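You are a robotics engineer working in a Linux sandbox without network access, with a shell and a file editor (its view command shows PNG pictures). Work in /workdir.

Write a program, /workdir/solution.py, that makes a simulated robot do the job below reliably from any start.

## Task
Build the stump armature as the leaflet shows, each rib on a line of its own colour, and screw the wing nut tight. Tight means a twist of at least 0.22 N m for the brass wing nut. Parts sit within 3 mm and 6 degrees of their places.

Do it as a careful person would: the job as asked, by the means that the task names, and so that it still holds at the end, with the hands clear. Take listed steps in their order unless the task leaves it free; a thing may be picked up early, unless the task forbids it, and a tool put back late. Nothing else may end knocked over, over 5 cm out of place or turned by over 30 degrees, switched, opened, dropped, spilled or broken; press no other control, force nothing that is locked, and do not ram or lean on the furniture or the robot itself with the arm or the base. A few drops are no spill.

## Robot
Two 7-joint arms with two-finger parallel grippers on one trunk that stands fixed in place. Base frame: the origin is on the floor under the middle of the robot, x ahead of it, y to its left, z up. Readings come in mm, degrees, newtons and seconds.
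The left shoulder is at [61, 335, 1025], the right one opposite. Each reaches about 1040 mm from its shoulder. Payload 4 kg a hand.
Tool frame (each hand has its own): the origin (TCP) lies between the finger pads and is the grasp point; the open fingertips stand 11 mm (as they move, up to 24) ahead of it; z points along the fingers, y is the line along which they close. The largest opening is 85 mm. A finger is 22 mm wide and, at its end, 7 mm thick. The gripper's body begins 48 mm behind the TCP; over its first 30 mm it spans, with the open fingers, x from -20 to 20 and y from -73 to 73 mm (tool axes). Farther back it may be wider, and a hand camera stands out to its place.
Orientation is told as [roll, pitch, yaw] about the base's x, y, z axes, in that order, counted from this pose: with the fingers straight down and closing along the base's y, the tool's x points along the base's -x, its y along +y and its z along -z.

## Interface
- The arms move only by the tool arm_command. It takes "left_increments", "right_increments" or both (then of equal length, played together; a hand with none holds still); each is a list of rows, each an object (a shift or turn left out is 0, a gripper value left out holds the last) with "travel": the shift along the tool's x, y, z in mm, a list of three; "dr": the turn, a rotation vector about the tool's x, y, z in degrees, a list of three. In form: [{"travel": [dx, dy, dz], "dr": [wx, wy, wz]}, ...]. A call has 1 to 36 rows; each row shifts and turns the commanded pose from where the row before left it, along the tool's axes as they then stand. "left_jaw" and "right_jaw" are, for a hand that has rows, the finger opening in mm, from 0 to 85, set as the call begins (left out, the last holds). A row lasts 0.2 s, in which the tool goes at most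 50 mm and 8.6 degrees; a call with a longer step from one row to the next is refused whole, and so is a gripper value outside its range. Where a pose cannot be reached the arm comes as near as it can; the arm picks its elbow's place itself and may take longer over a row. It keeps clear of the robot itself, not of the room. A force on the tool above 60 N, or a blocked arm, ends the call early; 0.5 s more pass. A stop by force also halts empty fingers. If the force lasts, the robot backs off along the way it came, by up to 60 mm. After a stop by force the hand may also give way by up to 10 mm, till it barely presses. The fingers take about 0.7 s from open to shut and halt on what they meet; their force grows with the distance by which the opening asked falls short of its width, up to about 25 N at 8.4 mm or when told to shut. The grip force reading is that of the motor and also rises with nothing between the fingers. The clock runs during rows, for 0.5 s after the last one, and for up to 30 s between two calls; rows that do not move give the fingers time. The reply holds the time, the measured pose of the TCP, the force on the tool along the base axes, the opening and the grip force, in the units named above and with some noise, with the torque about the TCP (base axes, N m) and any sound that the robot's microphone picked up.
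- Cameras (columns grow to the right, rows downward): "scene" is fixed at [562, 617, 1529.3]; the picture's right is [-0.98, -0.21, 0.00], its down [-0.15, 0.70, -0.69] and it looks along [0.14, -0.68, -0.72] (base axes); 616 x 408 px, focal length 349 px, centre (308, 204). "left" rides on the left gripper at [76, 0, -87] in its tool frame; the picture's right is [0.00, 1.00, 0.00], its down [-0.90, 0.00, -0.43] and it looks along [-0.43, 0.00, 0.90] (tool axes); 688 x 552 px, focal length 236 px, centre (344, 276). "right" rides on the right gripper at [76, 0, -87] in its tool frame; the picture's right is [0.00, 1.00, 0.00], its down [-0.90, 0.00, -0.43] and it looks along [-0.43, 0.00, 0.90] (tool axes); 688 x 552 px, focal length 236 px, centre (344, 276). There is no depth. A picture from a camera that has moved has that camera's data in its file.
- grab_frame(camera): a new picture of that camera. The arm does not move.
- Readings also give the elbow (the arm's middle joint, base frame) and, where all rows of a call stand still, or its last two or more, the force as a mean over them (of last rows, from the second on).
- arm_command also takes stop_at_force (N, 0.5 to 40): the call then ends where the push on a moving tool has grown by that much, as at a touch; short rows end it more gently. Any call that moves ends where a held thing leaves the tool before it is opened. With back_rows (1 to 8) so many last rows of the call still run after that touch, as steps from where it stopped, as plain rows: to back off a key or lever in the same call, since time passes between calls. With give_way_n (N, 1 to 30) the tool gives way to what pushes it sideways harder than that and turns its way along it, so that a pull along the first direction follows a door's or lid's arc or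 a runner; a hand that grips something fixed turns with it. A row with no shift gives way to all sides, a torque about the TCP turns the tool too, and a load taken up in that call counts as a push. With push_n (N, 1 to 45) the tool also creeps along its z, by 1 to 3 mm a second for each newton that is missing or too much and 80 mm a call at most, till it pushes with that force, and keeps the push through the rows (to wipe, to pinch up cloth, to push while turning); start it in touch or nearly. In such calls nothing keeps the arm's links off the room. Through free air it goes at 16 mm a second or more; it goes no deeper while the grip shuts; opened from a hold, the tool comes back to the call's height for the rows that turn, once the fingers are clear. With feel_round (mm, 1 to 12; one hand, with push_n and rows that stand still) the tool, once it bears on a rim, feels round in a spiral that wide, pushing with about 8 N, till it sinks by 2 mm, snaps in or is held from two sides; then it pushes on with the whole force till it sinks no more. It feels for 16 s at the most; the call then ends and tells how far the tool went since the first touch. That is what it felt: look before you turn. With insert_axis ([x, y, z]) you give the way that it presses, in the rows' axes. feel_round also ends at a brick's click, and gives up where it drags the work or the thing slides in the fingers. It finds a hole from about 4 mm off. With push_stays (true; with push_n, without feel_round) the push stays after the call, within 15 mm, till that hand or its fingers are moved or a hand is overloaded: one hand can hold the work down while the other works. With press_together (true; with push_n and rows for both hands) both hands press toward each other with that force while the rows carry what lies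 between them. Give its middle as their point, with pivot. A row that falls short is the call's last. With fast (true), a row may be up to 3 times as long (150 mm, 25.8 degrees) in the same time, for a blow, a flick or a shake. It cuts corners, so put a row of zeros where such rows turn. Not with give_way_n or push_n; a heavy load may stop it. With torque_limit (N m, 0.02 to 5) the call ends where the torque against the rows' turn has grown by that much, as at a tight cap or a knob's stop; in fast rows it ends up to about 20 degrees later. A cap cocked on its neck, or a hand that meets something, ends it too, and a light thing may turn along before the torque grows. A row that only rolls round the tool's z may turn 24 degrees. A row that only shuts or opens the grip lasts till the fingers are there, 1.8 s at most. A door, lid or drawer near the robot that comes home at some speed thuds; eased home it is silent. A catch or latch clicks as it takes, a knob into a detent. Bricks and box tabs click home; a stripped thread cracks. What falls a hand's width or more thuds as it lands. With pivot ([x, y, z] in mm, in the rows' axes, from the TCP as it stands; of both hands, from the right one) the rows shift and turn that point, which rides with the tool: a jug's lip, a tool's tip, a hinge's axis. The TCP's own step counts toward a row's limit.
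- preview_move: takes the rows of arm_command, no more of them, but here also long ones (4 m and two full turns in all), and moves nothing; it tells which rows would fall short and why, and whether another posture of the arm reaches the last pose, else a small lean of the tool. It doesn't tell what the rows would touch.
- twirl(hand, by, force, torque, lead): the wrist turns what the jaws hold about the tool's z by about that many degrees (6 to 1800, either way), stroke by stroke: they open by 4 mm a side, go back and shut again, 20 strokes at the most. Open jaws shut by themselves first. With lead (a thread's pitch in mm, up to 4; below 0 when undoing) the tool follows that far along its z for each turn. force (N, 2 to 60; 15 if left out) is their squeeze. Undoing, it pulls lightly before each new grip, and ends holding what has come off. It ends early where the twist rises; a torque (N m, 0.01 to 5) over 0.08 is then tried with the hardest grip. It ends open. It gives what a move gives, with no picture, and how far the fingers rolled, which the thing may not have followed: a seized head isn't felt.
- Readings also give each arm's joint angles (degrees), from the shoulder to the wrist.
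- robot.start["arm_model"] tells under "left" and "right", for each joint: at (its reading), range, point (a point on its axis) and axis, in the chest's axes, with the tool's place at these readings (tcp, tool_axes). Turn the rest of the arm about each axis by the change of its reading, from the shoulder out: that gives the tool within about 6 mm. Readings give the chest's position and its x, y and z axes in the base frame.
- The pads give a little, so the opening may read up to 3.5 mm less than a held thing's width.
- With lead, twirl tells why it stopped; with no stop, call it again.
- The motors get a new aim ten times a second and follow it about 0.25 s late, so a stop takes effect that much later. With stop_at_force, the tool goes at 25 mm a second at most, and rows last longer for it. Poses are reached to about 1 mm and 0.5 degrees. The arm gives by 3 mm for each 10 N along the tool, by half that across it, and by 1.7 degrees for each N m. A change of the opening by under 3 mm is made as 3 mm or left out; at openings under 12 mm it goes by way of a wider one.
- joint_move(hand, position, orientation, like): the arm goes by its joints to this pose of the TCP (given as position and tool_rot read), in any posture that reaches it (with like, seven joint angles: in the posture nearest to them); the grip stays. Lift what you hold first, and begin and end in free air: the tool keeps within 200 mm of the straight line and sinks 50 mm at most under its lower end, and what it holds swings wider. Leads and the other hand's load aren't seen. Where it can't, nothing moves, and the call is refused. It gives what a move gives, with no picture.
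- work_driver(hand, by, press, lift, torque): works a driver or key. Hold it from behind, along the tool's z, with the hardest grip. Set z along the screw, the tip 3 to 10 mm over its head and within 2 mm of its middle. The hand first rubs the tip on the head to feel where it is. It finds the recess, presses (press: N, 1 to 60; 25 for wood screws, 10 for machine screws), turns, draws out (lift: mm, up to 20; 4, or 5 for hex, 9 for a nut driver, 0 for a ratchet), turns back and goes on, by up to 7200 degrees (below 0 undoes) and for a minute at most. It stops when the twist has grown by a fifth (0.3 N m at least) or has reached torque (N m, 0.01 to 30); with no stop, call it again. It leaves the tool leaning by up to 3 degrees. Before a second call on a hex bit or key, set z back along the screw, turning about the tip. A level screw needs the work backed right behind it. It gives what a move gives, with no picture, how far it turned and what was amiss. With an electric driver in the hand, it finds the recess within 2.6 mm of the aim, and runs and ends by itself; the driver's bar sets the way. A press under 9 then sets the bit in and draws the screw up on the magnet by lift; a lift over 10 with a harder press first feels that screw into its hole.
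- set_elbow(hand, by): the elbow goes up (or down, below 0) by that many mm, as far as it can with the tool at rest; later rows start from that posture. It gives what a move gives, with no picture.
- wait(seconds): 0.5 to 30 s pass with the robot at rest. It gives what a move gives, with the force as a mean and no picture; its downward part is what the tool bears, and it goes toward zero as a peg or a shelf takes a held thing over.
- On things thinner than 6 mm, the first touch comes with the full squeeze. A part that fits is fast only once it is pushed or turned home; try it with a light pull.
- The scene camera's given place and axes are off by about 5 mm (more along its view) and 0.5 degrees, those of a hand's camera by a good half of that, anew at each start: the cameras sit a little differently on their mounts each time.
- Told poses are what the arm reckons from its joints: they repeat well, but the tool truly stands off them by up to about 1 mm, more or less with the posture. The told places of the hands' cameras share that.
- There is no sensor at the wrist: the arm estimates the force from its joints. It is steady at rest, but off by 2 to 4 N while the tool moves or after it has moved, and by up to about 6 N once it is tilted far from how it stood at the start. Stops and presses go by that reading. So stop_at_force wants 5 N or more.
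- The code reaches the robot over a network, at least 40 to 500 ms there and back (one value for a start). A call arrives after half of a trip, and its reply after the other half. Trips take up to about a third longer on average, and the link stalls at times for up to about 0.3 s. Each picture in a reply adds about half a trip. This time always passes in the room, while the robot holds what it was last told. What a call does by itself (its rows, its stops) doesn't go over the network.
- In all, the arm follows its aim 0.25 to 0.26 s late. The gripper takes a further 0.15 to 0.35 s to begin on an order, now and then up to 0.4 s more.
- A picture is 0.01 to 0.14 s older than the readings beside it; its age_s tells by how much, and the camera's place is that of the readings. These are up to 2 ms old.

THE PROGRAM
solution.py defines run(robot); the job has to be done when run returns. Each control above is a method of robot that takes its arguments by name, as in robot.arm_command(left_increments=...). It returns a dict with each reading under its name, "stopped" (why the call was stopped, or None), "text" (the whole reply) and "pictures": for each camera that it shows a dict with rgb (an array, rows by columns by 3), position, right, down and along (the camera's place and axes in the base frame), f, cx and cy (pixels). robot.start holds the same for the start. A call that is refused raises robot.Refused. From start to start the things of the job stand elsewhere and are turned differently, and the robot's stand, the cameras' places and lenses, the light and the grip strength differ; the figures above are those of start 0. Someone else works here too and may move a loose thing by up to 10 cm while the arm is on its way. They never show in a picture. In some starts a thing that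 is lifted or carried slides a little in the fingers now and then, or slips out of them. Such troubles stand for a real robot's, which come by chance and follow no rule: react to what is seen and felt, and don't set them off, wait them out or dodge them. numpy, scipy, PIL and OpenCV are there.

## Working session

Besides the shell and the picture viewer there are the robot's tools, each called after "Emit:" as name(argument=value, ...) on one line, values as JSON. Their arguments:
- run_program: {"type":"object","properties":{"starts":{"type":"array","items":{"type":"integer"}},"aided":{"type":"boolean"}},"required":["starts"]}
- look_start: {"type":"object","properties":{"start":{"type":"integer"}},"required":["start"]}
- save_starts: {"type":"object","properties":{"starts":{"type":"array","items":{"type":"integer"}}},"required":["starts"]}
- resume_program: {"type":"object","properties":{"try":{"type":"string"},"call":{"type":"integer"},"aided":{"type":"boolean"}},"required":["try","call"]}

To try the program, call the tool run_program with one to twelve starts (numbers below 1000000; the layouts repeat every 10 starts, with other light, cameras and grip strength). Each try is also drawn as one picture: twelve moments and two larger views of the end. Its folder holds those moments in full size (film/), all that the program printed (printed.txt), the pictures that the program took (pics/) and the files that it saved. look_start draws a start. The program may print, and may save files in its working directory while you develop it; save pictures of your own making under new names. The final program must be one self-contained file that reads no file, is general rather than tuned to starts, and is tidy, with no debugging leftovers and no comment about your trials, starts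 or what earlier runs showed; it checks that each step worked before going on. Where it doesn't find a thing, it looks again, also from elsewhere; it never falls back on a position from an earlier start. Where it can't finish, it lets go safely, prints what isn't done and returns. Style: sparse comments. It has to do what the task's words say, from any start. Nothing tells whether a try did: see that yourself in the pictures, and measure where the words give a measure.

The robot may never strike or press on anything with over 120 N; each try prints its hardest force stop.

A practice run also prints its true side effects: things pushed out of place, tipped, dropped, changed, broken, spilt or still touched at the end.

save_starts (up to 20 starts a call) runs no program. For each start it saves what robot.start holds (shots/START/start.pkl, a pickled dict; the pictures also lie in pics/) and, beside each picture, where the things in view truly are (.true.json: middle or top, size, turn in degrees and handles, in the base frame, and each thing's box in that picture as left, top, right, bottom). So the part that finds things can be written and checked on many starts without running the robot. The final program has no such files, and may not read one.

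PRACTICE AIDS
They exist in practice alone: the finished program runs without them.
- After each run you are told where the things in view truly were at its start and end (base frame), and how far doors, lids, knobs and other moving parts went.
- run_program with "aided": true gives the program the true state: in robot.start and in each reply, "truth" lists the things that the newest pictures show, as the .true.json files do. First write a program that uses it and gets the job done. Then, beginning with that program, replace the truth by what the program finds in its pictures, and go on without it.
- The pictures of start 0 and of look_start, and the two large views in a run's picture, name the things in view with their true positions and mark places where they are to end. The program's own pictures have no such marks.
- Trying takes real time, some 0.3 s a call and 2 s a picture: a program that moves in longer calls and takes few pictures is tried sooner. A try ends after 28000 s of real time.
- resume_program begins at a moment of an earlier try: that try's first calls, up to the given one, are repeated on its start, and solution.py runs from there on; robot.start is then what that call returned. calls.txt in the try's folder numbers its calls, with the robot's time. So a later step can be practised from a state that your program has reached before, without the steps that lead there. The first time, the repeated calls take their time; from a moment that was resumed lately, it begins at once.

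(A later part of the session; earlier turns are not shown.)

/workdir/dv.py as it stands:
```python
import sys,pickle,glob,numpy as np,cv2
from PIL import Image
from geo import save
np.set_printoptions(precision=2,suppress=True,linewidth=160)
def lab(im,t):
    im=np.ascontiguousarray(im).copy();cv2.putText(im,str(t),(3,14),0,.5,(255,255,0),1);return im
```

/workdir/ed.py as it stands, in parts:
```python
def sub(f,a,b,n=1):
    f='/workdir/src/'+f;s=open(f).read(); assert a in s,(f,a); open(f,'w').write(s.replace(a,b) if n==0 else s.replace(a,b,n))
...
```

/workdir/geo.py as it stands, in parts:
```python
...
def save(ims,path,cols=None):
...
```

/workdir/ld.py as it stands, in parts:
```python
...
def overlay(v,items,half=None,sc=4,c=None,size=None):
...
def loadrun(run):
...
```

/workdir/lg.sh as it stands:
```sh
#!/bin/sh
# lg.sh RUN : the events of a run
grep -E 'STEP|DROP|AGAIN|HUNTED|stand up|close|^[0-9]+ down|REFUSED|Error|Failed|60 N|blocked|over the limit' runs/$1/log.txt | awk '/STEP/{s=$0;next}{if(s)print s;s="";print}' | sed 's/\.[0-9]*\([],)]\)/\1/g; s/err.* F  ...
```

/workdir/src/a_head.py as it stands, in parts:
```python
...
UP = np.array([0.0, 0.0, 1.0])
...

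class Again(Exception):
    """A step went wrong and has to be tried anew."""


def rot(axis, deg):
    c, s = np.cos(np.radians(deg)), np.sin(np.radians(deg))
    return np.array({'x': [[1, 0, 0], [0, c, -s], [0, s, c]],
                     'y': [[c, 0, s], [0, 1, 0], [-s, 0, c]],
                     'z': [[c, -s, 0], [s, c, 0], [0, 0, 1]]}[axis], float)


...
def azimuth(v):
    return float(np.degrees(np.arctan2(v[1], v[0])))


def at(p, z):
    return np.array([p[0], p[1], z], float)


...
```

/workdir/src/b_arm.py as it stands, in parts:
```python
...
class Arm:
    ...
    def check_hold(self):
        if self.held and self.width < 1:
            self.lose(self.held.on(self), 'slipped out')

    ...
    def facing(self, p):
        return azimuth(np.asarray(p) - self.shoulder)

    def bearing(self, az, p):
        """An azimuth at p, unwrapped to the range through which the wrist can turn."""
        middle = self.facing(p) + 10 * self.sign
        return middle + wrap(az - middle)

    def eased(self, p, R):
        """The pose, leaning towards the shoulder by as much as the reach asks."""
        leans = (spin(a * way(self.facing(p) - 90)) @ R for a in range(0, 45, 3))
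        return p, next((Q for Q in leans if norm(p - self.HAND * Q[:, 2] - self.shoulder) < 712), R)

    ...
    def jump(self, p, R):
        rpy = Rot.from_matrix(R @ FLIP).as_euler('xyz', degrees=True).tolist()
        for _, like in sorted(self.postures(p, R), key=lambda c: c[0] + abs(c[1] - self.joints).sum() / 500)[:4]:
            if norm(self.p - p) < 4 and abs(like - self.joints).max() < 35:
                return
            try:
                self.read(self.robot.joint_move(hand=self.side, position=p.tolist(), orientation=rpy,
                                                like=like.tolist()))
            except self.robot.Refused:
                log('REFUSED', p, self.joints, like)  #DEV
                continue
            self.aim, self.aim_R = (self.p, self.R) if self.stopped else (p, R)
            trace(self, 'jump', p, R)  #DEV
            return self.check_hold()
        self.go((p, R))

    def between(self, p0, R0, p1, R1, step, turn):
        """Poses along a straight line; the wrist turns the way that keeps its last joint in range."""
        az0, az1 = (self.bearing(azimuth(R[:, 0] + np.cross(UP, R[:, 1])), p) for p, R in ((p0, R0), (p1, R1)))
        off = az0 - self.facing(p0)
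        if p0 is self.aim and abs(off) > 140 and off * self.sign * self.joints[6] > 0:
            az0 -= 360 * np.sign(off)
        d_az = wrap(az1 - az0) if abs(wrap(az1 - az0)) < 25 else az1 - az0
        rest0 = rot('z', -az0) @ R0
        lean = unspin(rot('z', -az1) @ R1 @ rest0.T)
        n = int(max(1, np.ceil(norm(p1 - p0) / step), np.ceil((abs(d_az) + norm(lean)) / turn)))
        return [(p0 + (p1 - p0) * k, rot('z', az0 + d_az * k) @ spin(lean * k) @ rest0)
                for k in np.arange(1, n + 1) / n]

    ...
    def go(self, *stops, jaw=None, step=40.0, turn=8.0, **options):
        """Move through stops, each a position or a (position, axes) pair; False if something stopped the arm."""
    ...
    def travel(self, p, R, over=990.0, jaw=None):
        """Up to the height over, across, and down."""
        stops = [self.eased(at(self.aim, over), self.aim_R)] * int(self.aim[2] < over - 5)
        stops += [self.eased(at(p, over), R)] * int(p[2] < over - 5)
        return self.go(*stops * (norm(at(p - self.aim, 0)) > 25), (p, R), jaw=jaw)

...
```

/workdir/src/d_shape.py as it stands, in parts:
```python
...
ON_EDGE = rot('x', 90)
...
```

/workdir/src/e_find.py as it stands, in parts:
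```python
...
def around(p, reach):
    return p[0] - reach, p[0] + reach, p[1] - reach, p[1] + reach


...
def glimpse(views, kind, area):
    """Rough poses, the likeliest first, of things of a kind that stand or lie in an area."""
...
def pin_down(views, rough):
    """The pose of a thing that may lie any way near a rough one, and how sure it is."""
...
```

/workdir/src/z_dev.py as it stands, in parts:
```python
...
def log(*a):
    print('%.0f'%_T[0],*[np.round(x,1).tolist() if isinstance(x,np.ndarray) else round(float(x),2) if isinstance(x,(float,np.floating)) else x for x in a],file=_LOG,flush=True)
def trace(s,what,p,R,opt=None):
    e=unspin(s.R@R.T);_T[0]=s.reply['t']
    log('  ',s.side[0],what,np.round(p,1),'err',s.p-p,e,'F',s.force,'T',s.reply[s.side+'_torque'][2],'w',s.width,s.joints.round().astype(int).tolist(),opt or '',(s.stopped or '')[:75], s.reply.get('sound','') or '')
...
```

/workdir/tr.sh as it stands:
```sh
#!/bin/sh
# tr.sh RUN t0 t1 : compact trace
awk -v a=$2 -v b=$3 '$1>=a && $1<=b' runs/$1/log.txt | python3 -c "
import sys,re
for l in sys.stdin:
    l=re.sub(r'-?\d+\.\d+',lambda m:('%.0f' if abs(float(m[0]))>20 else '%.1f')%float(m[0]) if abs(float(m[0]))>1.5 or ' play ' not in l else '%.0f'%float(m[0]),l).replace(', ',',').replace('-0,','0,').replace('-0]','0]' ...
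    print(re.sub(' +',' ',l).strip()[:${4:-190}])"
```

```bash
cd /workdir; ./tr.sh 020_start41 548 600 200; echo; ./lg.sh 020_start44 200 | tail -40
```

```text
548 r play [687,-385,973] err 0 0 F [1,0,1.6] T 0 w 85 [4,39,19,67,-16,65,18]
548 pinned blue rib [700,-305,762] 82 1.3
548 HUNTED blue rib [700,-305,762] 82 truth [(696,-303,761)]
555 r play [520,-370,1000] err [0,-1,1] 0 F [0,0,1] T 0 w 85 [10,11,20,108,-10,42,15]
555 stand up blue rib [700,-305,762] 82 cost 7.0 [719,-348,783] [0.4,0.1,-0.9] [0.3,-0.9,-0.0] to [546,-518,740] -37 0.0
559 r play [719,-348,975] err [1,0,-1] 0 F [0,-1,2.8] T 0 w 60 [10,39,29,72,-35,57,-45]
561 r play [719,-348,828] err [-1,0,-1] 0 F [0,1,1] T -0 w 60 [7,48,23,83,-44,38,-33]
561 close [-2.0,-1.1,-0.1] 0.9 0.7
562 r play [706,-352,811] err [0,1,1] 0 F [-2,-1,1] T 0 w 60 [6,48,21,86,-46,35,-30]
564 r play [717,-349,783] err [0,-1,-1] 0 F [-2.6,0,2.0] T -0 w 60 [5,52,19,84,-47,33,-29] {'stop_at_force': 8}
566 r play [717,-349,783] err [0,-1,-1] 0 F [-2.6,0,1.9] T -0 w 49 [5,52,19,84,-47,33,-29]
573 r play [559,-540,895] err [12.4,12.5,5.7] [-6.1,5.0,-9.5] F [0,2.5,-1] T -0 w 49 [-90,86,-77,94,8,39,90] STOP 29 the arm was blocked (upper arm on something
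574 r play [559,-540,975] err 0 0 F [-1,0,-1] T -0 w 49 [-88,87,-84,82,4,59,91]
579 r jump [559,-540,975] err [0.1,0.2,0.1] [-0.2,0.1,0.2] F [-0.9,1.7,-1.4] T -0.3 w 49 [-56,56,-2,84,-69,94,141]
580 r play [559,-540,895] err 0 0 F [-1,1,0] T -0 w 49 [-57,65,-2,82,-68,91,148]
580 held blue rib [-0.4,-0.6,-3.3] [-0.0,0.0,0.0] 0.9 [145,141,90,90]
581 r play [559,-540,867] err 0 0 F [-2.5,2.0,-1] T -1 w 49 [-56,68,-1,81,-69,91,150]
583 r play [559,-540,850] err [0,0,7.2] 0 F [-1,0,0] T -0 w 49 [-56,69,-1,81,-69,90,151] {'stop_at_force': 5} STOP 7 F changed by as much as
583 down [0.1,0.1,2.2]
584 r play [559,-540,858] err 0 0 F [-1,0,0] T -0 w 67 [-56,69,-1,81,-69,90,151]
586 r play [529,-579,935] err [0,1,0] 0 F [-1,1,-2.6] T -0 w 67 [-60,61,-1,80,-66,96,144]
586 fetch blue rib [546,-518,740] -37 -19.8
591 r play [573,-538,975] err 0 0 F [-1,-2,2.6] T 0 w 50 [13,37,58,85,-33,64,11]
595 r jump [573,-538,975] err [-0.5,-0.2,0.3] [-0.2,0.1,0.0] F [0.3,-0.4,1.2] T 0.0 w 50 [-20,28,0,83,5,57,-19]
596 r play [573,-538,910] err 0 0 F [-1,-1,2.2] T 0 w 50 [-20,32,0,90,5,47,-20]
596 spot blue rib [547,-519,740] -37 0.6 0.9
597 r play [577,-542,881] err 0 0 F [-1,0,0] T 0 w 22 [-20,35,0,91,5,42,-20]
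599 r play [577,-542,851] err 0 0 F [0,-1,4.0] T 0 w 22 [-20,38,1,93,5,38,-20] {'stop_at_force': 8}
600 r play [577,-542,851] err 0 0 F [0,0,4.1] T -0 w 8.8 [-20,38,1,93,5,38,-20]

143 close [-0, 0, -0] 0.95 0.97
156 down [0, -0, -0]
201 STEP 3
207 AGAIN the large disc is not where it was
215 HUNTED large disc [552, 118, 752] 0.0 truth [(551, 118, 752)]
308 STEP 5
324 AGAIN the small disc slipped out
331 HUNTED small disc [770, 85, 749] 0.33 truth [(769, 86, 752)]
697 STEP 15
726 DROP wing nut 9 [676, -282, 795]
728 AGAIN the wing nut slipped out
737 HUNTED wing nut [654, -294, 751] 0.0 truth []
969 STEP 17
984 DROP stub 8 [575, -265, 855]
986 AGAIN the stub slipped out
992 HUNTED stub [545, -269, 746] 89.97 truth [(547, -268, 749)]
1001 stand up stub [545, -269, 746] 89.97 cost 8.22 [560, -263, 768] [-0, -0, -0] [0, 0, -0] to [575, -500, 740] 146.83 0.0
1006 close [-1, -0, 0] 0.97 1.0
1020 down [0, 0, -3]
1044 AGAIN a stub stands on its head
1052 stand up stub [571, -501, 762] 180.0 cost 209.08 [571, -505, 775] [0, 0, -1] [0, -1, -0] to [613, -277, 749] 3.2 90.0
1058 close [0, 0, -0] 0.89 1.0
1074 down [4, 4, 88]
1082 stand up stub [615, -300, 749] 90.0 cost 4.83 [615, -316, 768] [-0, 0, -0] [0, -0, -0] to [575, -500, 740] -3.17 0.0
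1089 close [0, -0, -0] 0.02 0.0
1089 AGAIN the stub is not where it was
1119 HUNTED stub [564, -196, 745] 87.5 truth [(565, -195, 749)]
1122 stand up stub [564, -196, 745] 87.5 cost 63.68 [566, -191, 767] [0, 0, -1] [-0, -0, -0] to [568, -521, 749] 161.83 90.0
1128 close [-1, 1, 0] 0.61 0.93
1139 down [0, -0, -3]
1147 stand up stub [575, -500, 749] 90.0 cost 4.29 [580, -482, 766] [-0, -0, -0] [-0, -0, 0] to [615, -300, 740] 168.2 0.0
1154 close [-0, 0, -0] 0.79 0.96
1166 down [-0, -0, 0]
1177 AGAIN a stub stands on its head
1188 stand up stub [613, -301, 762] 180.0 cost 209.14 [615, -298, 775] [-0, -0, -1] [0, 0, -0] to [568, -521, 749] -18.17 90.0
1196 close [0, -0, -0] 0.82 0.98
1208 down [2, -0, 17]
1216 stand up stub [575, -500, 749] 90.0 cost 4.29 [580, -482, 766] [-0, -0, -0] [-0, -0, 0] to [615, -300, 740] -41.8 0.0
1226 close [-2, -0, 0] 0.76 0.89
1237 down [0, -0, 1]
```

```bash
cd /workdir; cat > t30.py <<'EOF'
import re,sys,glob,numpy as np
for d in sys.argv[1:]:
  for f in sorted(glob.glob('runs/%s*/log.txt'%d)):
    rows=[];step=None
    for l in open(f):
        m=re.search(r'STEP (\d+)',l)
        if m: step=int(m[1])
        m=re.match(r'(\d+)\s+([lr]) (play|jump).* w [\d.]+ \[([-\d, ]+)\]',l)
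        if m:
            q=np.radians(eval(m[4]));s=1 if m[2]=='l' else -1
            az=-q[0]*s*s if False else (-q[0] if s==1 else q[0])*1
            az=-q[0] if s==1 else q[0]
            rows.append((int(m[1]),s,step,60+420.8*np.sin(q[1])*np.cos(az),s*331+420.8*np.sin(q[1])*np.sin(az),1025+420.8*np.cos(q[1])))
    out=[]
    for s in (1,-1):
        r=[x for x in rows if x[1]==s]
        if r:
            w=max(r,key=lambda x:s*x[4]);out.append('%s max|y| %d z %d t=%d step %s n>620: %d/%d'%('lr'[s<0],w[4],w[5],w[0],w[2],sum(s*x[4]>620 for x in r),len(r)))
    print(f,*out,sep=' | ')
EOF
python3 t30.py 017 018 019 020; head -c 600 runs/019_start30/calls.txt
```

```text
runs/017_start20/log.txt | l max|y| 337 z 1438 t=9 step None n>620: 0/2 | r max|y| -411 z 1373 t=22 step None n>620: 0/10
runs/017_start21/log.txt | l max|y| 339 z 1438 t=8 step None n>620: 0/1 | r max|y| -403 z 1381 t=23 step None n>620: 0/11
runs/017_start22/log.txt | l max|y| 341 z 1436 t=9 step None n>620: 0/2 | r max|y| -405 z 1369 t=24 step None n>620: 0/10
runs/017_start23/log.txt | l max|y| 344 z 1436 t=9 step None n>620: 0/2 | r max|y| -405 z 1385 t=24 step None n>620: 0/10
runs/017_start24/log.txt | l max|y| 338 z 1436 t=9 step None n>620: 0/2 | r max|y| -407 z 1365 t=22 step None n>620: 0/10
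runs/017_start25/log.txt | l max|y| 345 z 1389 t=1 step None n>620: 0/2 | r max|y| -483 z 1361 t=11 step None n>620: 0/11
runs/017_start26/log.txt | l max|y| 339 z 1438 t=9 step None n>620: 0/2 | r max|y| -500 z 1361 t=10 step None n>620: 0/11
runs/017_start27/log.txt | l max|y| 341 z 1436 t=9 step None n>620: 0/2 | r max|y| -403 z 1373 t=22 step None n>620: 0/10
runs/018_start20/log.txt | l max|y| 340 z 1436 t=9 step None n>620: 0/28 | r max|y| -411 z 1373 t=22 step None n>620: 0/52
runs/018_start27/log.txt | l max|y| 337 z 1438 t=9 step None n>620: 0/32 | r max|y| -405 z 1377 t=22 step None n>620: 0/43
runs/019_start30/log.txt | l max|y| 456 z 1311 t=116 step 3 n>620: 0/114 | r max|y| -734 z 1076 t=894 step 19 n>620: 1/236
runs/019_start33/log.txt | l max|y| 468 z 1412 t=505 step 15 n>620: 0/108 | r max|y| -508 z 1317 t=797 step 18 n>620: 0/190
runs/020_start41/log.txt | l max|y| 579 z 1235 t=285 step 6 n>620: 0/118 | r max|y| -750 z 1047 t=574 step 12 n>620: 8/134
runs/020_start44/log.txt | l max|y| 649 z 1222 t=451 step 8 n>620: 1/164 | r max|y| -746 z 1047 t=1016 step 17 n>620: 19/323
runs/020_start45/log.txt | l max|y| 531 z 1229 t=160 step 3 n>620: 0/146 | r max|y| -722 z 1083 t=1614 step 18 n>620: 13/444
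runs/020_start46/log.txt | l max|y| 492 z 1105 t=122 step 2 n>620: 0/128 | r max|y| -720 z 1039 t=493 step 8 n>620: 5/162
1 1.6 s arm_command
2 9.4 s joint_move
3 17.0 s joint_move
4 19.1 s arm_command
5 19.4 s grab_frame
6 23.6 s arm_command
7 23.9 s grab_frame
8 27.1 s arm_command
9 27.4 s grab_frame
10 29.9 s arm_command
11 30.2 s grab_frame
12 34.9 s arm_command
13 37.2 s arm_command
14 42.1 s joint_move
15 44.0 s arm_command
16 44.3 s grab_frame
17 48.6 s arm_command
18 48.8 s grab_frame
19 51.2 s arm_command
20 51.5 s grab_frame
21 54.3 s arm_command
22 54.5 s grab_frame
23 63.8 s arm_command
24 68.9 s joint_move
25 70.2 s arm_command
26 70.5 s grab_frame
27 72.2 s arm_command
28 74.1 s arm_command
29 75.6 
```

```bash
cd /workdir; ./tr.sh 019_start30 855 915 170; python3 t30.py 01[0-6] | head -30
```

```text
857 r play [621,-135,985] err 0 0 F [0,0,-2.0] T -0 w 70 [-12,35,-51,89,43,48,-33]
857 sight [674,-117,764] [-0.6,-0.8,-0.4] 0.0 0.8
857 placed stub [0.1,-1.3,-0.1] [0.2,-0.2,0.0] 0.9
857 STEP 18
857 stub plan 18.6 30 -129 [0.2,0.0,-1.0]
857 fetch stub [609,-366,740] -45 18.5
863 r play [598,-355,975] err 0 0 F [0,-1,2.2] T 0 w 50 [-7,26,-26,97,48,53,-88]
864 r play [598,-355,838] err [0,1,-1] 0 F [-1,1,2] T 0 w 50 [0,38,-16,107,67,38,-112]
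864 spot stub [607,-366,740] 0.0 0.7 0.9
864 bore 1 1.0 -0.1
866 r play [604,-362,811] err 0 0 F [0,0,1] T 0 w 32 [1,42,-13,107,70,35,-116]
868 r play [604,-362,781] err [0,1,0] 0 F [-1,0,2.4] T 0 w 32 [3,45,-10,107,76,32,-122] {'stop_at_force': 8}
870 r play [604,-362,781] err 0 0 F [-1,0,2.4] T 0 w 18.9 [3,45,-10,107,76,32,-122]
875 r play [567,-199,896] err [0,-1,1] 0 F [1,-1,1] T -0 w 18.9 [6,30,-15,99,17,40,-159]
875 held stub [0.7,0.1,-3.0] [-0.0,-1.5,-0.0] 0.9 [139,142,91,87]
875 sight [673,-116,764] [-1.4,0.9,0.4] 0.3 0.9
877 r play [577,-189,882] err 0 0 F [-2.3,-1,1] T 0 w 18.9 [8,34,-14,95,18,42,-161]
881 r play [593,-177,858] err [-1,-1,2.1] 0 F [-4.2,-2.9,4.9] T 0 w 18.9 [12,37,-10,93,16,40,-160] {'stop_at_force': 8}
881 stub in [-0.1,-0.2,-3.4]
881 stub in [-0.1,-0.2,-3.4]
881 stub in [-0.1,-0.2,-3.4]
882 r play [593,-177,858] err [-2,-1,2.2] 0 F 0 T 0 w 32 [12,37,-10,93,16,40,-160]
883 r play [585,-176,898] err [0,0,1] 0 F [-1,0,0] T 0 w 32 [12,33,-11,92,15,45,-159]
890 r play [619,-135,985] err [0,-1,0] 0 F [1,0,0] T 0 w 71 [-12,34,-49,90,40,46,-31]
890 sight [674,-117,764] [1.2,-0.8,-0.3] -0.3 0.8
890 placed stub [0.2,0.6,-1.2] [-0.2,-0.1,0.0] 0.9
890 STEP 19
890 stub plan 26 60 15.5 [0.1,0.8,-0.5]
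890 fetch stub [609,-416,740] 60 23
894 r play [595,-440,975] err [-1,0,-1] 0 F [-1,2.3,1] T -0 w 50 [-75,83,-97,86,35,59,59]
901 r jump [595,-440,975] err [-0.3,-0.2,-0.1] [-0.0,0.4,-0.3] F [-1.0,2.3,1.5] T -0.1 w 50 [-40,43,0,87,-60,78,130]
902 r play [595,-440,826] err [1,0,0] 0 F [-1,1.8,0] T -0 w 50 [-41,58,-1,89,-64,70,146]
902 spot stub [608,-416,740] 0.0 0.6 0.9
902 bore 1 0.9 -0.1
904 r play [604,-423,807] err [-1,0,0] 0 F [-1,2.2,-1] T -0 w 32 [-40,60,-2,90,-66,67,147]
906 r play [604,-423,777] err 0 0 F [-1,1,0] T -0 w 32 [-40,64,-2,88,-66,66,149] {'stop_at_force': 8}
908 r play [604,-423,777] err 0 0 F [1,1,2.3] T -0 w 18.1 [-40,64,-2,88,-66,66,149]
913 r play [798,-173,890] err 0 0 F [-1,0,0] T -0 w 18.1 [-9,73,1,35,-62,80,58]
913 held stub [-1.9,0.0,-0.0] [-0.0,3.3,-0.1] 0.8 [137,107,62,53]
913 sight [674,-117,763] [-0.3,-0.2,-0.9] -1.0 0.8
915 r play [783,-170,871] err [-1,-1,0] 0 F [0,1,1.7] T -0 w 18.1 [-8,73,1,37,-60,81,59]
runs/010_start1/log.txt | l max|y| 538 z 1098 t=88 step None n>620: 0/24 | r max|y| -594 z 1260 t=222 step None n>620: 0/66
runs/011_start0/log.txt | l max|y| 458 z 1306 t=296 step 5 n>620: 0/115 | r max|y| -520 z 1381 t=834 step 16 n>620: 0/163
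runs/011_start3/log.txt | l max|y| 467 z 1412 t=271 step 6 n>620: 0/89 | r max|y| -442 z 1385 t=10 step None n>620: 0/90
runs/011_start4/log.txt | l max|y| 506 z 1381 t=301 step 6 n>620: 0/112 | r max|y| -479 z 1365 t=10 step None n>620: 0/183
runs/012_start0/log.txt | l max|y| 451 z 1415 t=582 step 13 n>620: 0/3 | r max|y| -358 z 1381 t=698 step 13 n>620: 0/41
runs/013_start0/log.txt | l max|y| 451 z 1415 t=582 step 13 n>620: 0/3 | r max|y| -369 z 1381 t=609 step 13 n>620: 0/15
runs/014_start0/log.txt | l max|y| 451 z 1415 t=582 step 13 n>620: 0/3 | r max|y| -381 z 1369 t=765 step 13 n>620: 0/49
runs/015_start0/log.txt | l max|y| 451 z 1415 t=582 step 13 n>620: 0/3 | r max|y| -358 z 1301 t=608 step 13 n>620: 0/30
runs/016_start0/log.txt | l max|y| 451 z 1415 t=582 step 13 n>620: 0/3 | r max|y| -434 z 1317 t=838 step 13 n>620: 0/86
```

```bash
cd /workdir; grep -n "STEP 1[56]" runs/019_start30/log.txt; ./tr.sh 019_start30 655 740 150 | grep -v -E 'spot|held|sight' | head -40
```

```text
347:516 STEP 15
373:562 STEP 16
655 r play [674,-115,947] err 0 0 F [-1,-1,2] T -0 w 16.5 [8,58,-39,39,32,90,0]
657 r play [674,-115,947] err 0 0 F [-1,-1,1.7] T -0 w 16.5 [8,58,-38,39,31,90,-2]
658 r play [674,-115,947] err 0 0 F [1,-2.1,0] T 0 w 16.5 [8,58,-38,39,30,90,-5]
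658 twist -0.0 0.0 -0.1
663 r play [674,-115,947] err 0 0 F [-2,-2.5,1.8] T -0 w 16.5 [12,55,-23,39,18,88,-87] {'torque_limit': 0}
668 r play [674,-115,946] err [1,0,0] 0 F [0,-2.1,1] T -0 w 54 [6,61,-54,38,45,94,90]
674 r play [674,-115,946] err [0,0,-1] [1,0,92] F [-1,-2.0,0] T -0 w 16.7 [8,58,-39,38,32,91,-1] {'torque_limit': 0} STOP 16 the torque grew by the am
676 r play [674,-115,946] err 0 0 F [0,-1.8,0] T -0 w 16.7 [8,58,-38,38,31,90,-3]
677 r play [674,-115,946] err 0 0 F [-1,-3.2,0] T 0 w 16.7 [9,58,-38,38,31,90,-6]
679 r play [674,-115,946] err 0 0 F [-1,-2.8,1] T -0 w 16.7 [9,58,-37,39,30,90,-9]
680 r play [674,-115,946] err 0 0 F [-1,-2.4,2] T 0 w 16.7 [9,58,-37,39,30,90,-12]
680 twist -0.0 0.0 -0.1
684 r play [674,-115,946] err 0 0 F [0,-3.3,1.6] T 0 w 16.5 [12,56,-24,39,19,88,-87] {'torque_limit': 0}
690 r play [674,-115,945] err 0 0 F [-1,-1.8,2] T -0 w 54 [6,61,-54,38,45,94,90]
693 r play [674,-115,945] err 0 [1.7,-1,166] F [0,-3.5,1.9] T 0 w 16.7 [6,60,-51,39,42,93,71] {'torque_limit': 0} STOP 7 the torque grew by the amount
694 r play [674,-115,945] err 0 0 F [0,-1,1] T -0 w 16.7 [6,60,-50,39,41,92,68]
696 r play [674,-115,945] err 0 0 F [0,-1,0] T 0 w 16.7 [6,60,-50,39,41,92,65]
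697 r play [674,-115,945] err 0 0 F [0,-1,1.7] T 0 w 16.7 [6,60,-49,39,40,92,62]
699 r play [674,-115,945] err 0 0 F [1,-2.3,0] T -0 w 16.7 [6,60,-49,39,40,92,60]
699 twist 0.1 0.0 0.0
707 r play [674,-115,945] err 0 0 F [0,-1,2.1] T 0 w 16.5 [12,56,-24,39,19,88,-88] {'torque_limit': 0}
712 r play [674,-115,945] err 0 0 F [-1,-1.9,1] T -0 w 54 [5,61,-55,39,45,94,90]
718 r play [674,-115,945] err 0 [1,-1,101] F [1,-1,1] T 0 w 16.7 [8,59,-42,38,34,91,8] {'torque_limit': 0} STOP 15 the torque grew by the amount asked
719 r play [674,-115,944] err 0 0 F [1,-1,0] T -0 w 16.7 [8,59,-41,38,34,91,5]
721 r play [674,-115,944] err 0 0 F [1,-2.0,1] T 0 w 16.7 [8,58,-41,38,33,91,2]
722 r play [674,-115,944] err 0 0 F [0,-1.9,1.7] T 0 w 16.7 [8,58,-40,39,32,90,-1]
724 r play [674,-115,944] err 0 0 F [-1,-1,2] T 0 w 16.7 [8,58,-40,39,32,90,-4]
724 twist 0.1 0.0 -0.2
729 r play [674,-115,944] err 0 0 F [0,-2.0,2.1] T -0 w 16.5 [12,56,-24,39,19,88,-88] {'torque_limit': 0}
734 r play [674,-115,944] err 0 0 F [-1,-1.6,1] T -0 w 54 [6,62,-55,38,45,94,90]
```

```bash
cd /workdir; cp -r src src_020; cat > e1.py <<'EOF'
from ed import *
sub('src/a_head.py','''class Again(Exception):''','''class Again(Failed):''')
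B='src/b_arm.py'
sub(B,'''        self.check_hold()
        return not self.stopped
''','''        self.check_hold()
        if self.stopped and not options:
            raise Again('the arm met something on its way')
        return not self.stopped
''')
sub(B,'''            trace(self, 'jump', p, R)  #DEV
            return self.check_hold()
        self.go((p, R))
''','''            trace(self, 'jump', p, R)  #DEV
            return self.check_hold()
        self.go((p, R))

    def turn_to(self, p, R):
        """How far the wrist has to turn about the upright to get to a pose, the turn of the whole arm aside."""
        return self.heading(p, R) - self.facing(p) - self.heading(self.aim, self.aim_R) + self.facing(self.aim)
''')
sub(B,'''    def eased(self, p, R):''','''    def heading(self, p, R):
        return self.bearing(azimuth(R[:, 0] + np.cross(UP, R[:, 1])), p)

    def eased(self, p, R):''')
sub(B,'''        az0, az1 = (self.bearing(azimuth(R[:, 0] + np.cross(UP, R[:, 1])), p) for p, R in ((p0, R0), (p1, R1)))
''','''        az0, az1 = self.heading(p0, R0), self.heading(p1, R1)
''')
sub(B,'''        """Up to the height over, across, and down."""
''','''        """Up to the height over, across, and down; a wide turn is made by the joints, lest the elbow swing out."""
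        if abs(self.turn_to(p, R)) > 70:
            self.go(self.eased(at(self.aim, 1050), self.aim_R))
            self.jump(*self.eased(at(p, 1050), R))
''')
EOF
python3 e1.py; cat ed.py; cat t29.py; grep -n "pinned\|glimpse" runs/020_start46/log.txt | awk '$1>0' | tail -62 | cut -c1-90 | head -40
```

```text
def sub(f,a,b,n=1):
    f='/workdir/src/'+f;s=open(f).read(); assert a in s,(f,a); open(f,'w').write(s.replace(a,b) if n==0 else s.replace(a,b,n))
def cut(f,a,b,new):
    f='/workdir/src/'+f;s=open(f).read();i=s.index(a);j=s.index(b,i) if b else len(s);open(f,'w').write(s[:i]+new+s[j:])
"""t29.py RUN:t[:x,y,z] ... : crops of the last views before those times"""
from ld import *
rows=[]
for a in sys.argv[1:]:
    run,t,c,*n=a.split(':');L=loadrun(run);meta=pickle.load(open('runs/%s/views.pkl'%run,'rb'));c=np.array(eval(c),float)
    for i in [i for i in range(len(L)) if meta[i][6]<=float(t)+.6][-int(n[0] if n else 3):]:
        v=L[i];rows.append(lab(overlay(v,[],c=c,half=int(min(260,110*v.f/max(60,(c-v.C)@v.M[:,2]))),size=400),'%s %d t%d'%(run[-2:],i,meta[i][6]))[:400,:400])
rows=[np.pad(r,((0,400-r.shape[0]),(0,400-r.shape[1]),(0,0))) for r in rows];rows+=[rows[0]*0]*(-len(rows)%4)
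Image.fromarray(np.vstack([np.hstack(rows[i:i+4]) for i in range(0,len(rows),4)])).save('v/a.jpg',quality=90)
179:272 pinned spacer [687.9, 174.4, 750.8] 89.73 1.45
180:272 pinned spacer [470.9, 118.1, 769.2] 89.5 0.56
181:272 pinned spacer [622.0, -70.4, 756.5] 82.86 0.89
185:292 pinned spacer [687.9, 173.9, 751.5] 89.64 1.38
270:442 glimpse red rib [824.7, -207.2, 744.5] 90.0 0.66
271:442 pinned red rib [778.3, -124.1, 902.6] 40.93 0.48
272:442 pinned red rib [824.3, -206.7, 742.3] 89.82 1.35
276:464 pinned red rib [824.1, -206.0, 744.5] 90.11 1.32
307:529 glimpse red rib [581.5, -543.5, 744.5] 90.0 0.52
308:529 glimpse red rib [603.3, -533.4, 805.5] 0.0 0.3
309:529 pinned red rib [581.4, -543.1, 743.4] 89.73 1.35
310:529 pinned red rib [581.4, -543.1, 743.4] 89.73 1.35
311:529 pinned red rib [581.4, -543.1, 743.4] 89.73 1.35
369:672 glimpse red rib [641.4, -282.7, 744.5] 90.0 0.42
370:672 pinned red rib [668.5, -216.0, 866.9] 21.2 0.47
371:672 pinned red rib [642.8, -282.4, 742.7] 90.08 1.28
375:696 pinned red rib [642.9, -282.4, 743.7] 89.97 1.33
416:760 glimpse red rib [642.8, -283.6, 744.5] 90.0 0.31
417:760 glimpse red rib [632.4, -278.3, 827.5] 0.0 0.26
418:760 pinned red rib [646.9, -284.0, 743.8] 90.16 1.32
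419:760 pinned red rib [646.9, -284.0, 743.7] 90.16 1.32
420:760 pinned red rib [647.0, -284.0, 743.8] 90.07 1.32
453:844 pinned red rib [665.6, -366.8, 914.1] 62.25 0.36
457:859 glimpse red rib [578.7, -100.4, 827.5] 0.0 0.19
458:859 glimpse red rib [585.2, -130.9, 827.5] 0.0 0.14
459:859 glimpse red rib [683.1, -447.4, 744.5] 90.0 0.13
460:859 glimpse red rib [677.7, -431.3, 766.5] 90.0 0.1
461:859 pinned red rib [578.0, -100.5, 831.2] 8.94 0.55
462:859 pinned red rib [574.2, -84.5, 838.9] 0.72 0.48
463:859 pinned red rib [678.7, -430.9, 788.7] 144.35 0.52
464:859 pinned red rib [675.3, -424.1, 792.4] 146.5 0.61
468:883 glimpse red rib [648.5, -458.6, 744.5] 90.0 0.2
469:883 pinned red rib [688.4, -434.8, 781.7] 95.62 0.69
473:902 glimpse red rib [603.2, -88.6, 805.5] 0.0 0.19
474:902 glimpse red rib [591.9, -92.4, 827.5] 0.0 0.18
475:902 glimpse red rib [563.1, -77.4, 827.5] 0.0 0.12
476:902 pinned red rib [624.3, -71.6, 820.8] 145.42 0.46
477:902 pinned red rib [598.1, -88.6, 825.8] 14.52 0.45
478:902 pinned red rib [560.6, -74.7, 829.1] 10.44 0.43
482:926 glimpse red rib [650.4, -98.8, 827.5] 0.0 0.2Traceback (most recent call last):
  File "/workdir/e1.py", line 2, in <module>
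    sub('src/a_head.py','''class Again(Exception):''','''class Again(Failed):''')
    ~~~^^^^^^^^^^^^^^^^^^^^^^^^^^^^^^^^^^^^^^^^^^^^^^^^^^^^^^^^^^^^^^^^^^^^^^^^^^
  File "/workdir/ed.py", line 2, in sub
    f='/workdir/src/'+f;s=open(f).read(); assert a in s,(f,a); open(f,'w').write(s.replace(a,b) if n==0 else s.replace(a,b,n))
                          ~~~~^^^
FileNotFoundError: [Errno 2] No such file or directory: '/workdir/src/src/a_head.py'
```

```bash
cd /workdir; sed -i "s#'src/#'#g" e1.py; python3 e1.py; python3 t29.py 020_start46:844:669,-427,775:3 020_start46:859:669,-427,775:3 020_start46:883:669,-427,775:2
```

```text
(no output)
```

View /workdir/v/a.jpg

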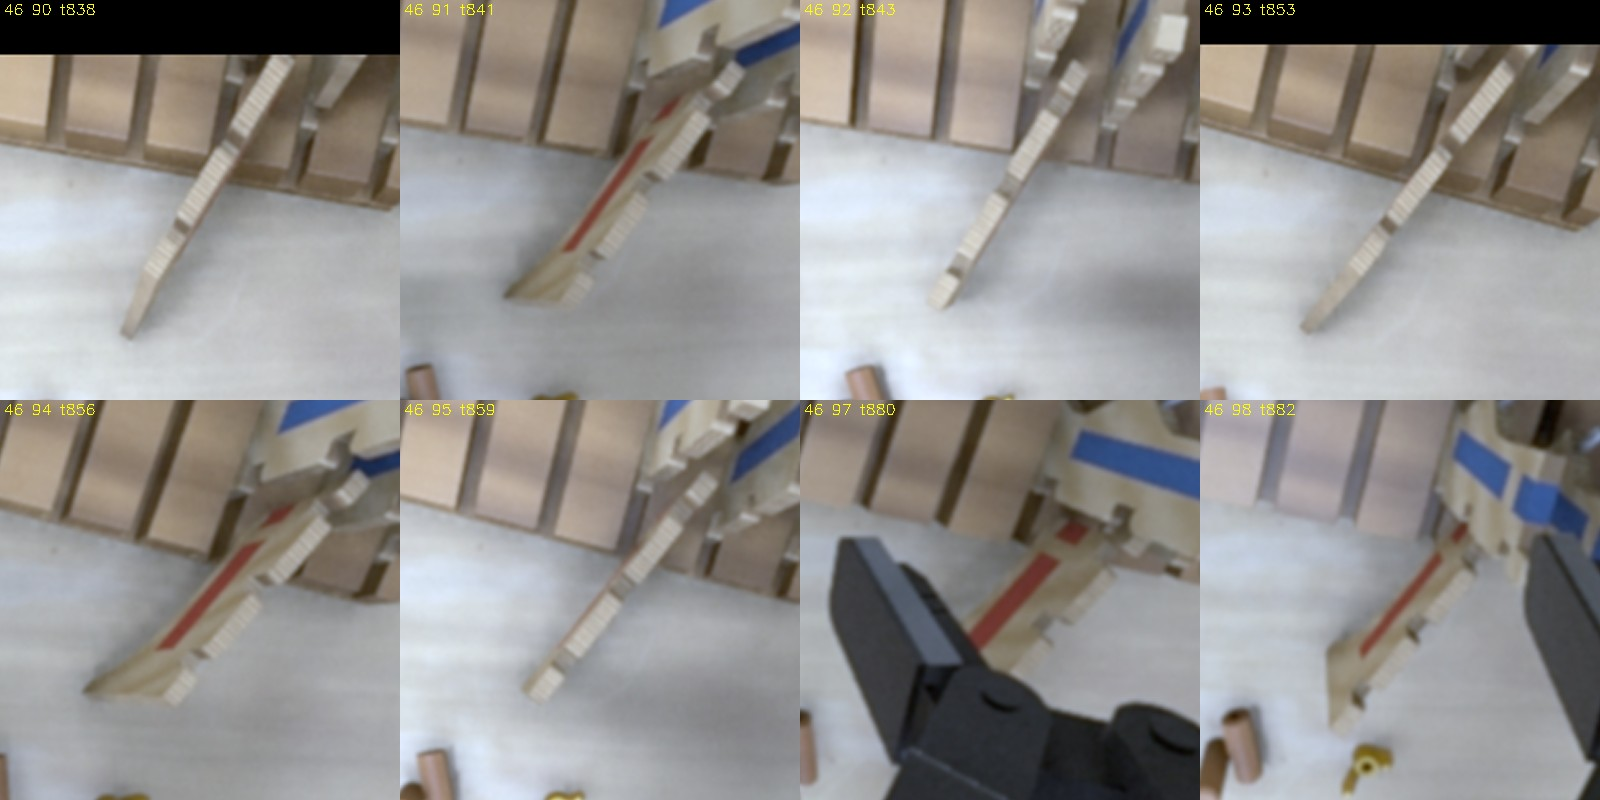

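```bash
cd /workdir; cat > t31.py <<'EOF'
from ld import *
import time
L=loadrun('020_start46')
kind=RED_RIB
kind.rests=[ON_EDGE,ON_EDGE.T,rot('y',-90),rot('y',98)]
ims=[]
for ids,place in (((90,91,92),(574,-321)),((93,94,95),(600,-300)),((96,97,98),(780,-300))):
    V=[L[i] for i in ids];t0=time.time()
    x0,*rest=around(place,170)
    G=glimpse(V,kind,(max(x0,495),*rest));t1=time.time()
    for g in G:
        s,t=pin_down(V,g)
        print(ids,np.round(g.middle),round(g.lean),np.round(g.R[2],1),'->',np.round(t.middle),round(t.lean),np.round(t.R[2],1),round(s,2))
        if s>.6: ims.append(overlay(V[1],[(kind.shape,t.p,t.R)],half=70,size=400)[:400,:400])
    print(t1-t0,time.time()-t1)
Image.fromarray(np.hstack([np.pad(r,((0,400-r.shape[0]),(0,400-r.shape[1]),(0,0))) for r in ims[:5]])).save('v/a.jpg')
EOF
python3 t31.py
```

```text
(90, 91, 92) [ 649. -213.  806.] 0 [0. 0. 1.] -> [ 648. -192.  811.] 174 [ 0.1  0.1 -1. ] 0.64
(90, 91, 92) [ 586. -116.  828.] 0 [0. 0. 1.] -> [577. -86. 830.] 0 [0. 0. 1.] 0.87
(90, 91, 92) [584. -98. 793.] 98 [-1.   0.  -0.1] -> [577. -91. 843.] 168 [ 0.2  0.1 -1. ] 0.77
(90, 91, 92) [ 648. -194.  779.] 90 [1. 0. 0.] -> [ 648. -198.  784.] 89 [1. 0. 0.] 0.58
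10.67118239402771 13.727742433547974
(93, 94, 95) [ 643. -183.  806.] 0 [0. 0. 1.] -> [ 648. -203.  786.] 140 [-0.6 -0.  -0.8] 0.74
(93, 94, 95) [584. -77. 793.] 98 [-1.   0.  -0.1] -> [577. -87. 830.] 0 [0. 0. 1.] 0.86
(93, 94, 95) [581. -93. 828.] 0 [0. 0. 1.] -> [577. -87. 830.] 0 [0. 0. 1.] 0.86
11.07555341720581 11.320766687393188
(96, 97, 98) [ 656. -215.  806.] 0 [0. 0. 1.] -> [ 651. -189.  811.] 162 [ 0.3 -0.1 -1. ] 0.7
(96, 97, 98) [673. -70. 801.] 90 [1. 0. 0.] -> [684. -69. 830.] 0 [0. 0. 1.] 0.95
(96, 97, 98) [ 678. -437.  771.] 98 [-1.   0.  -0.1] -> [ 668. -429.  774.] 94 [-1.  -0.  -0.1] 0.93
(96, 97, 98) [ 664. -468.  744.] 90 [0. 1. 0.] -> [ 668. -429.  774.] 94 [-1.  -0.  -0.1] 0.93
15.397870063781738 11.699727535247803
```

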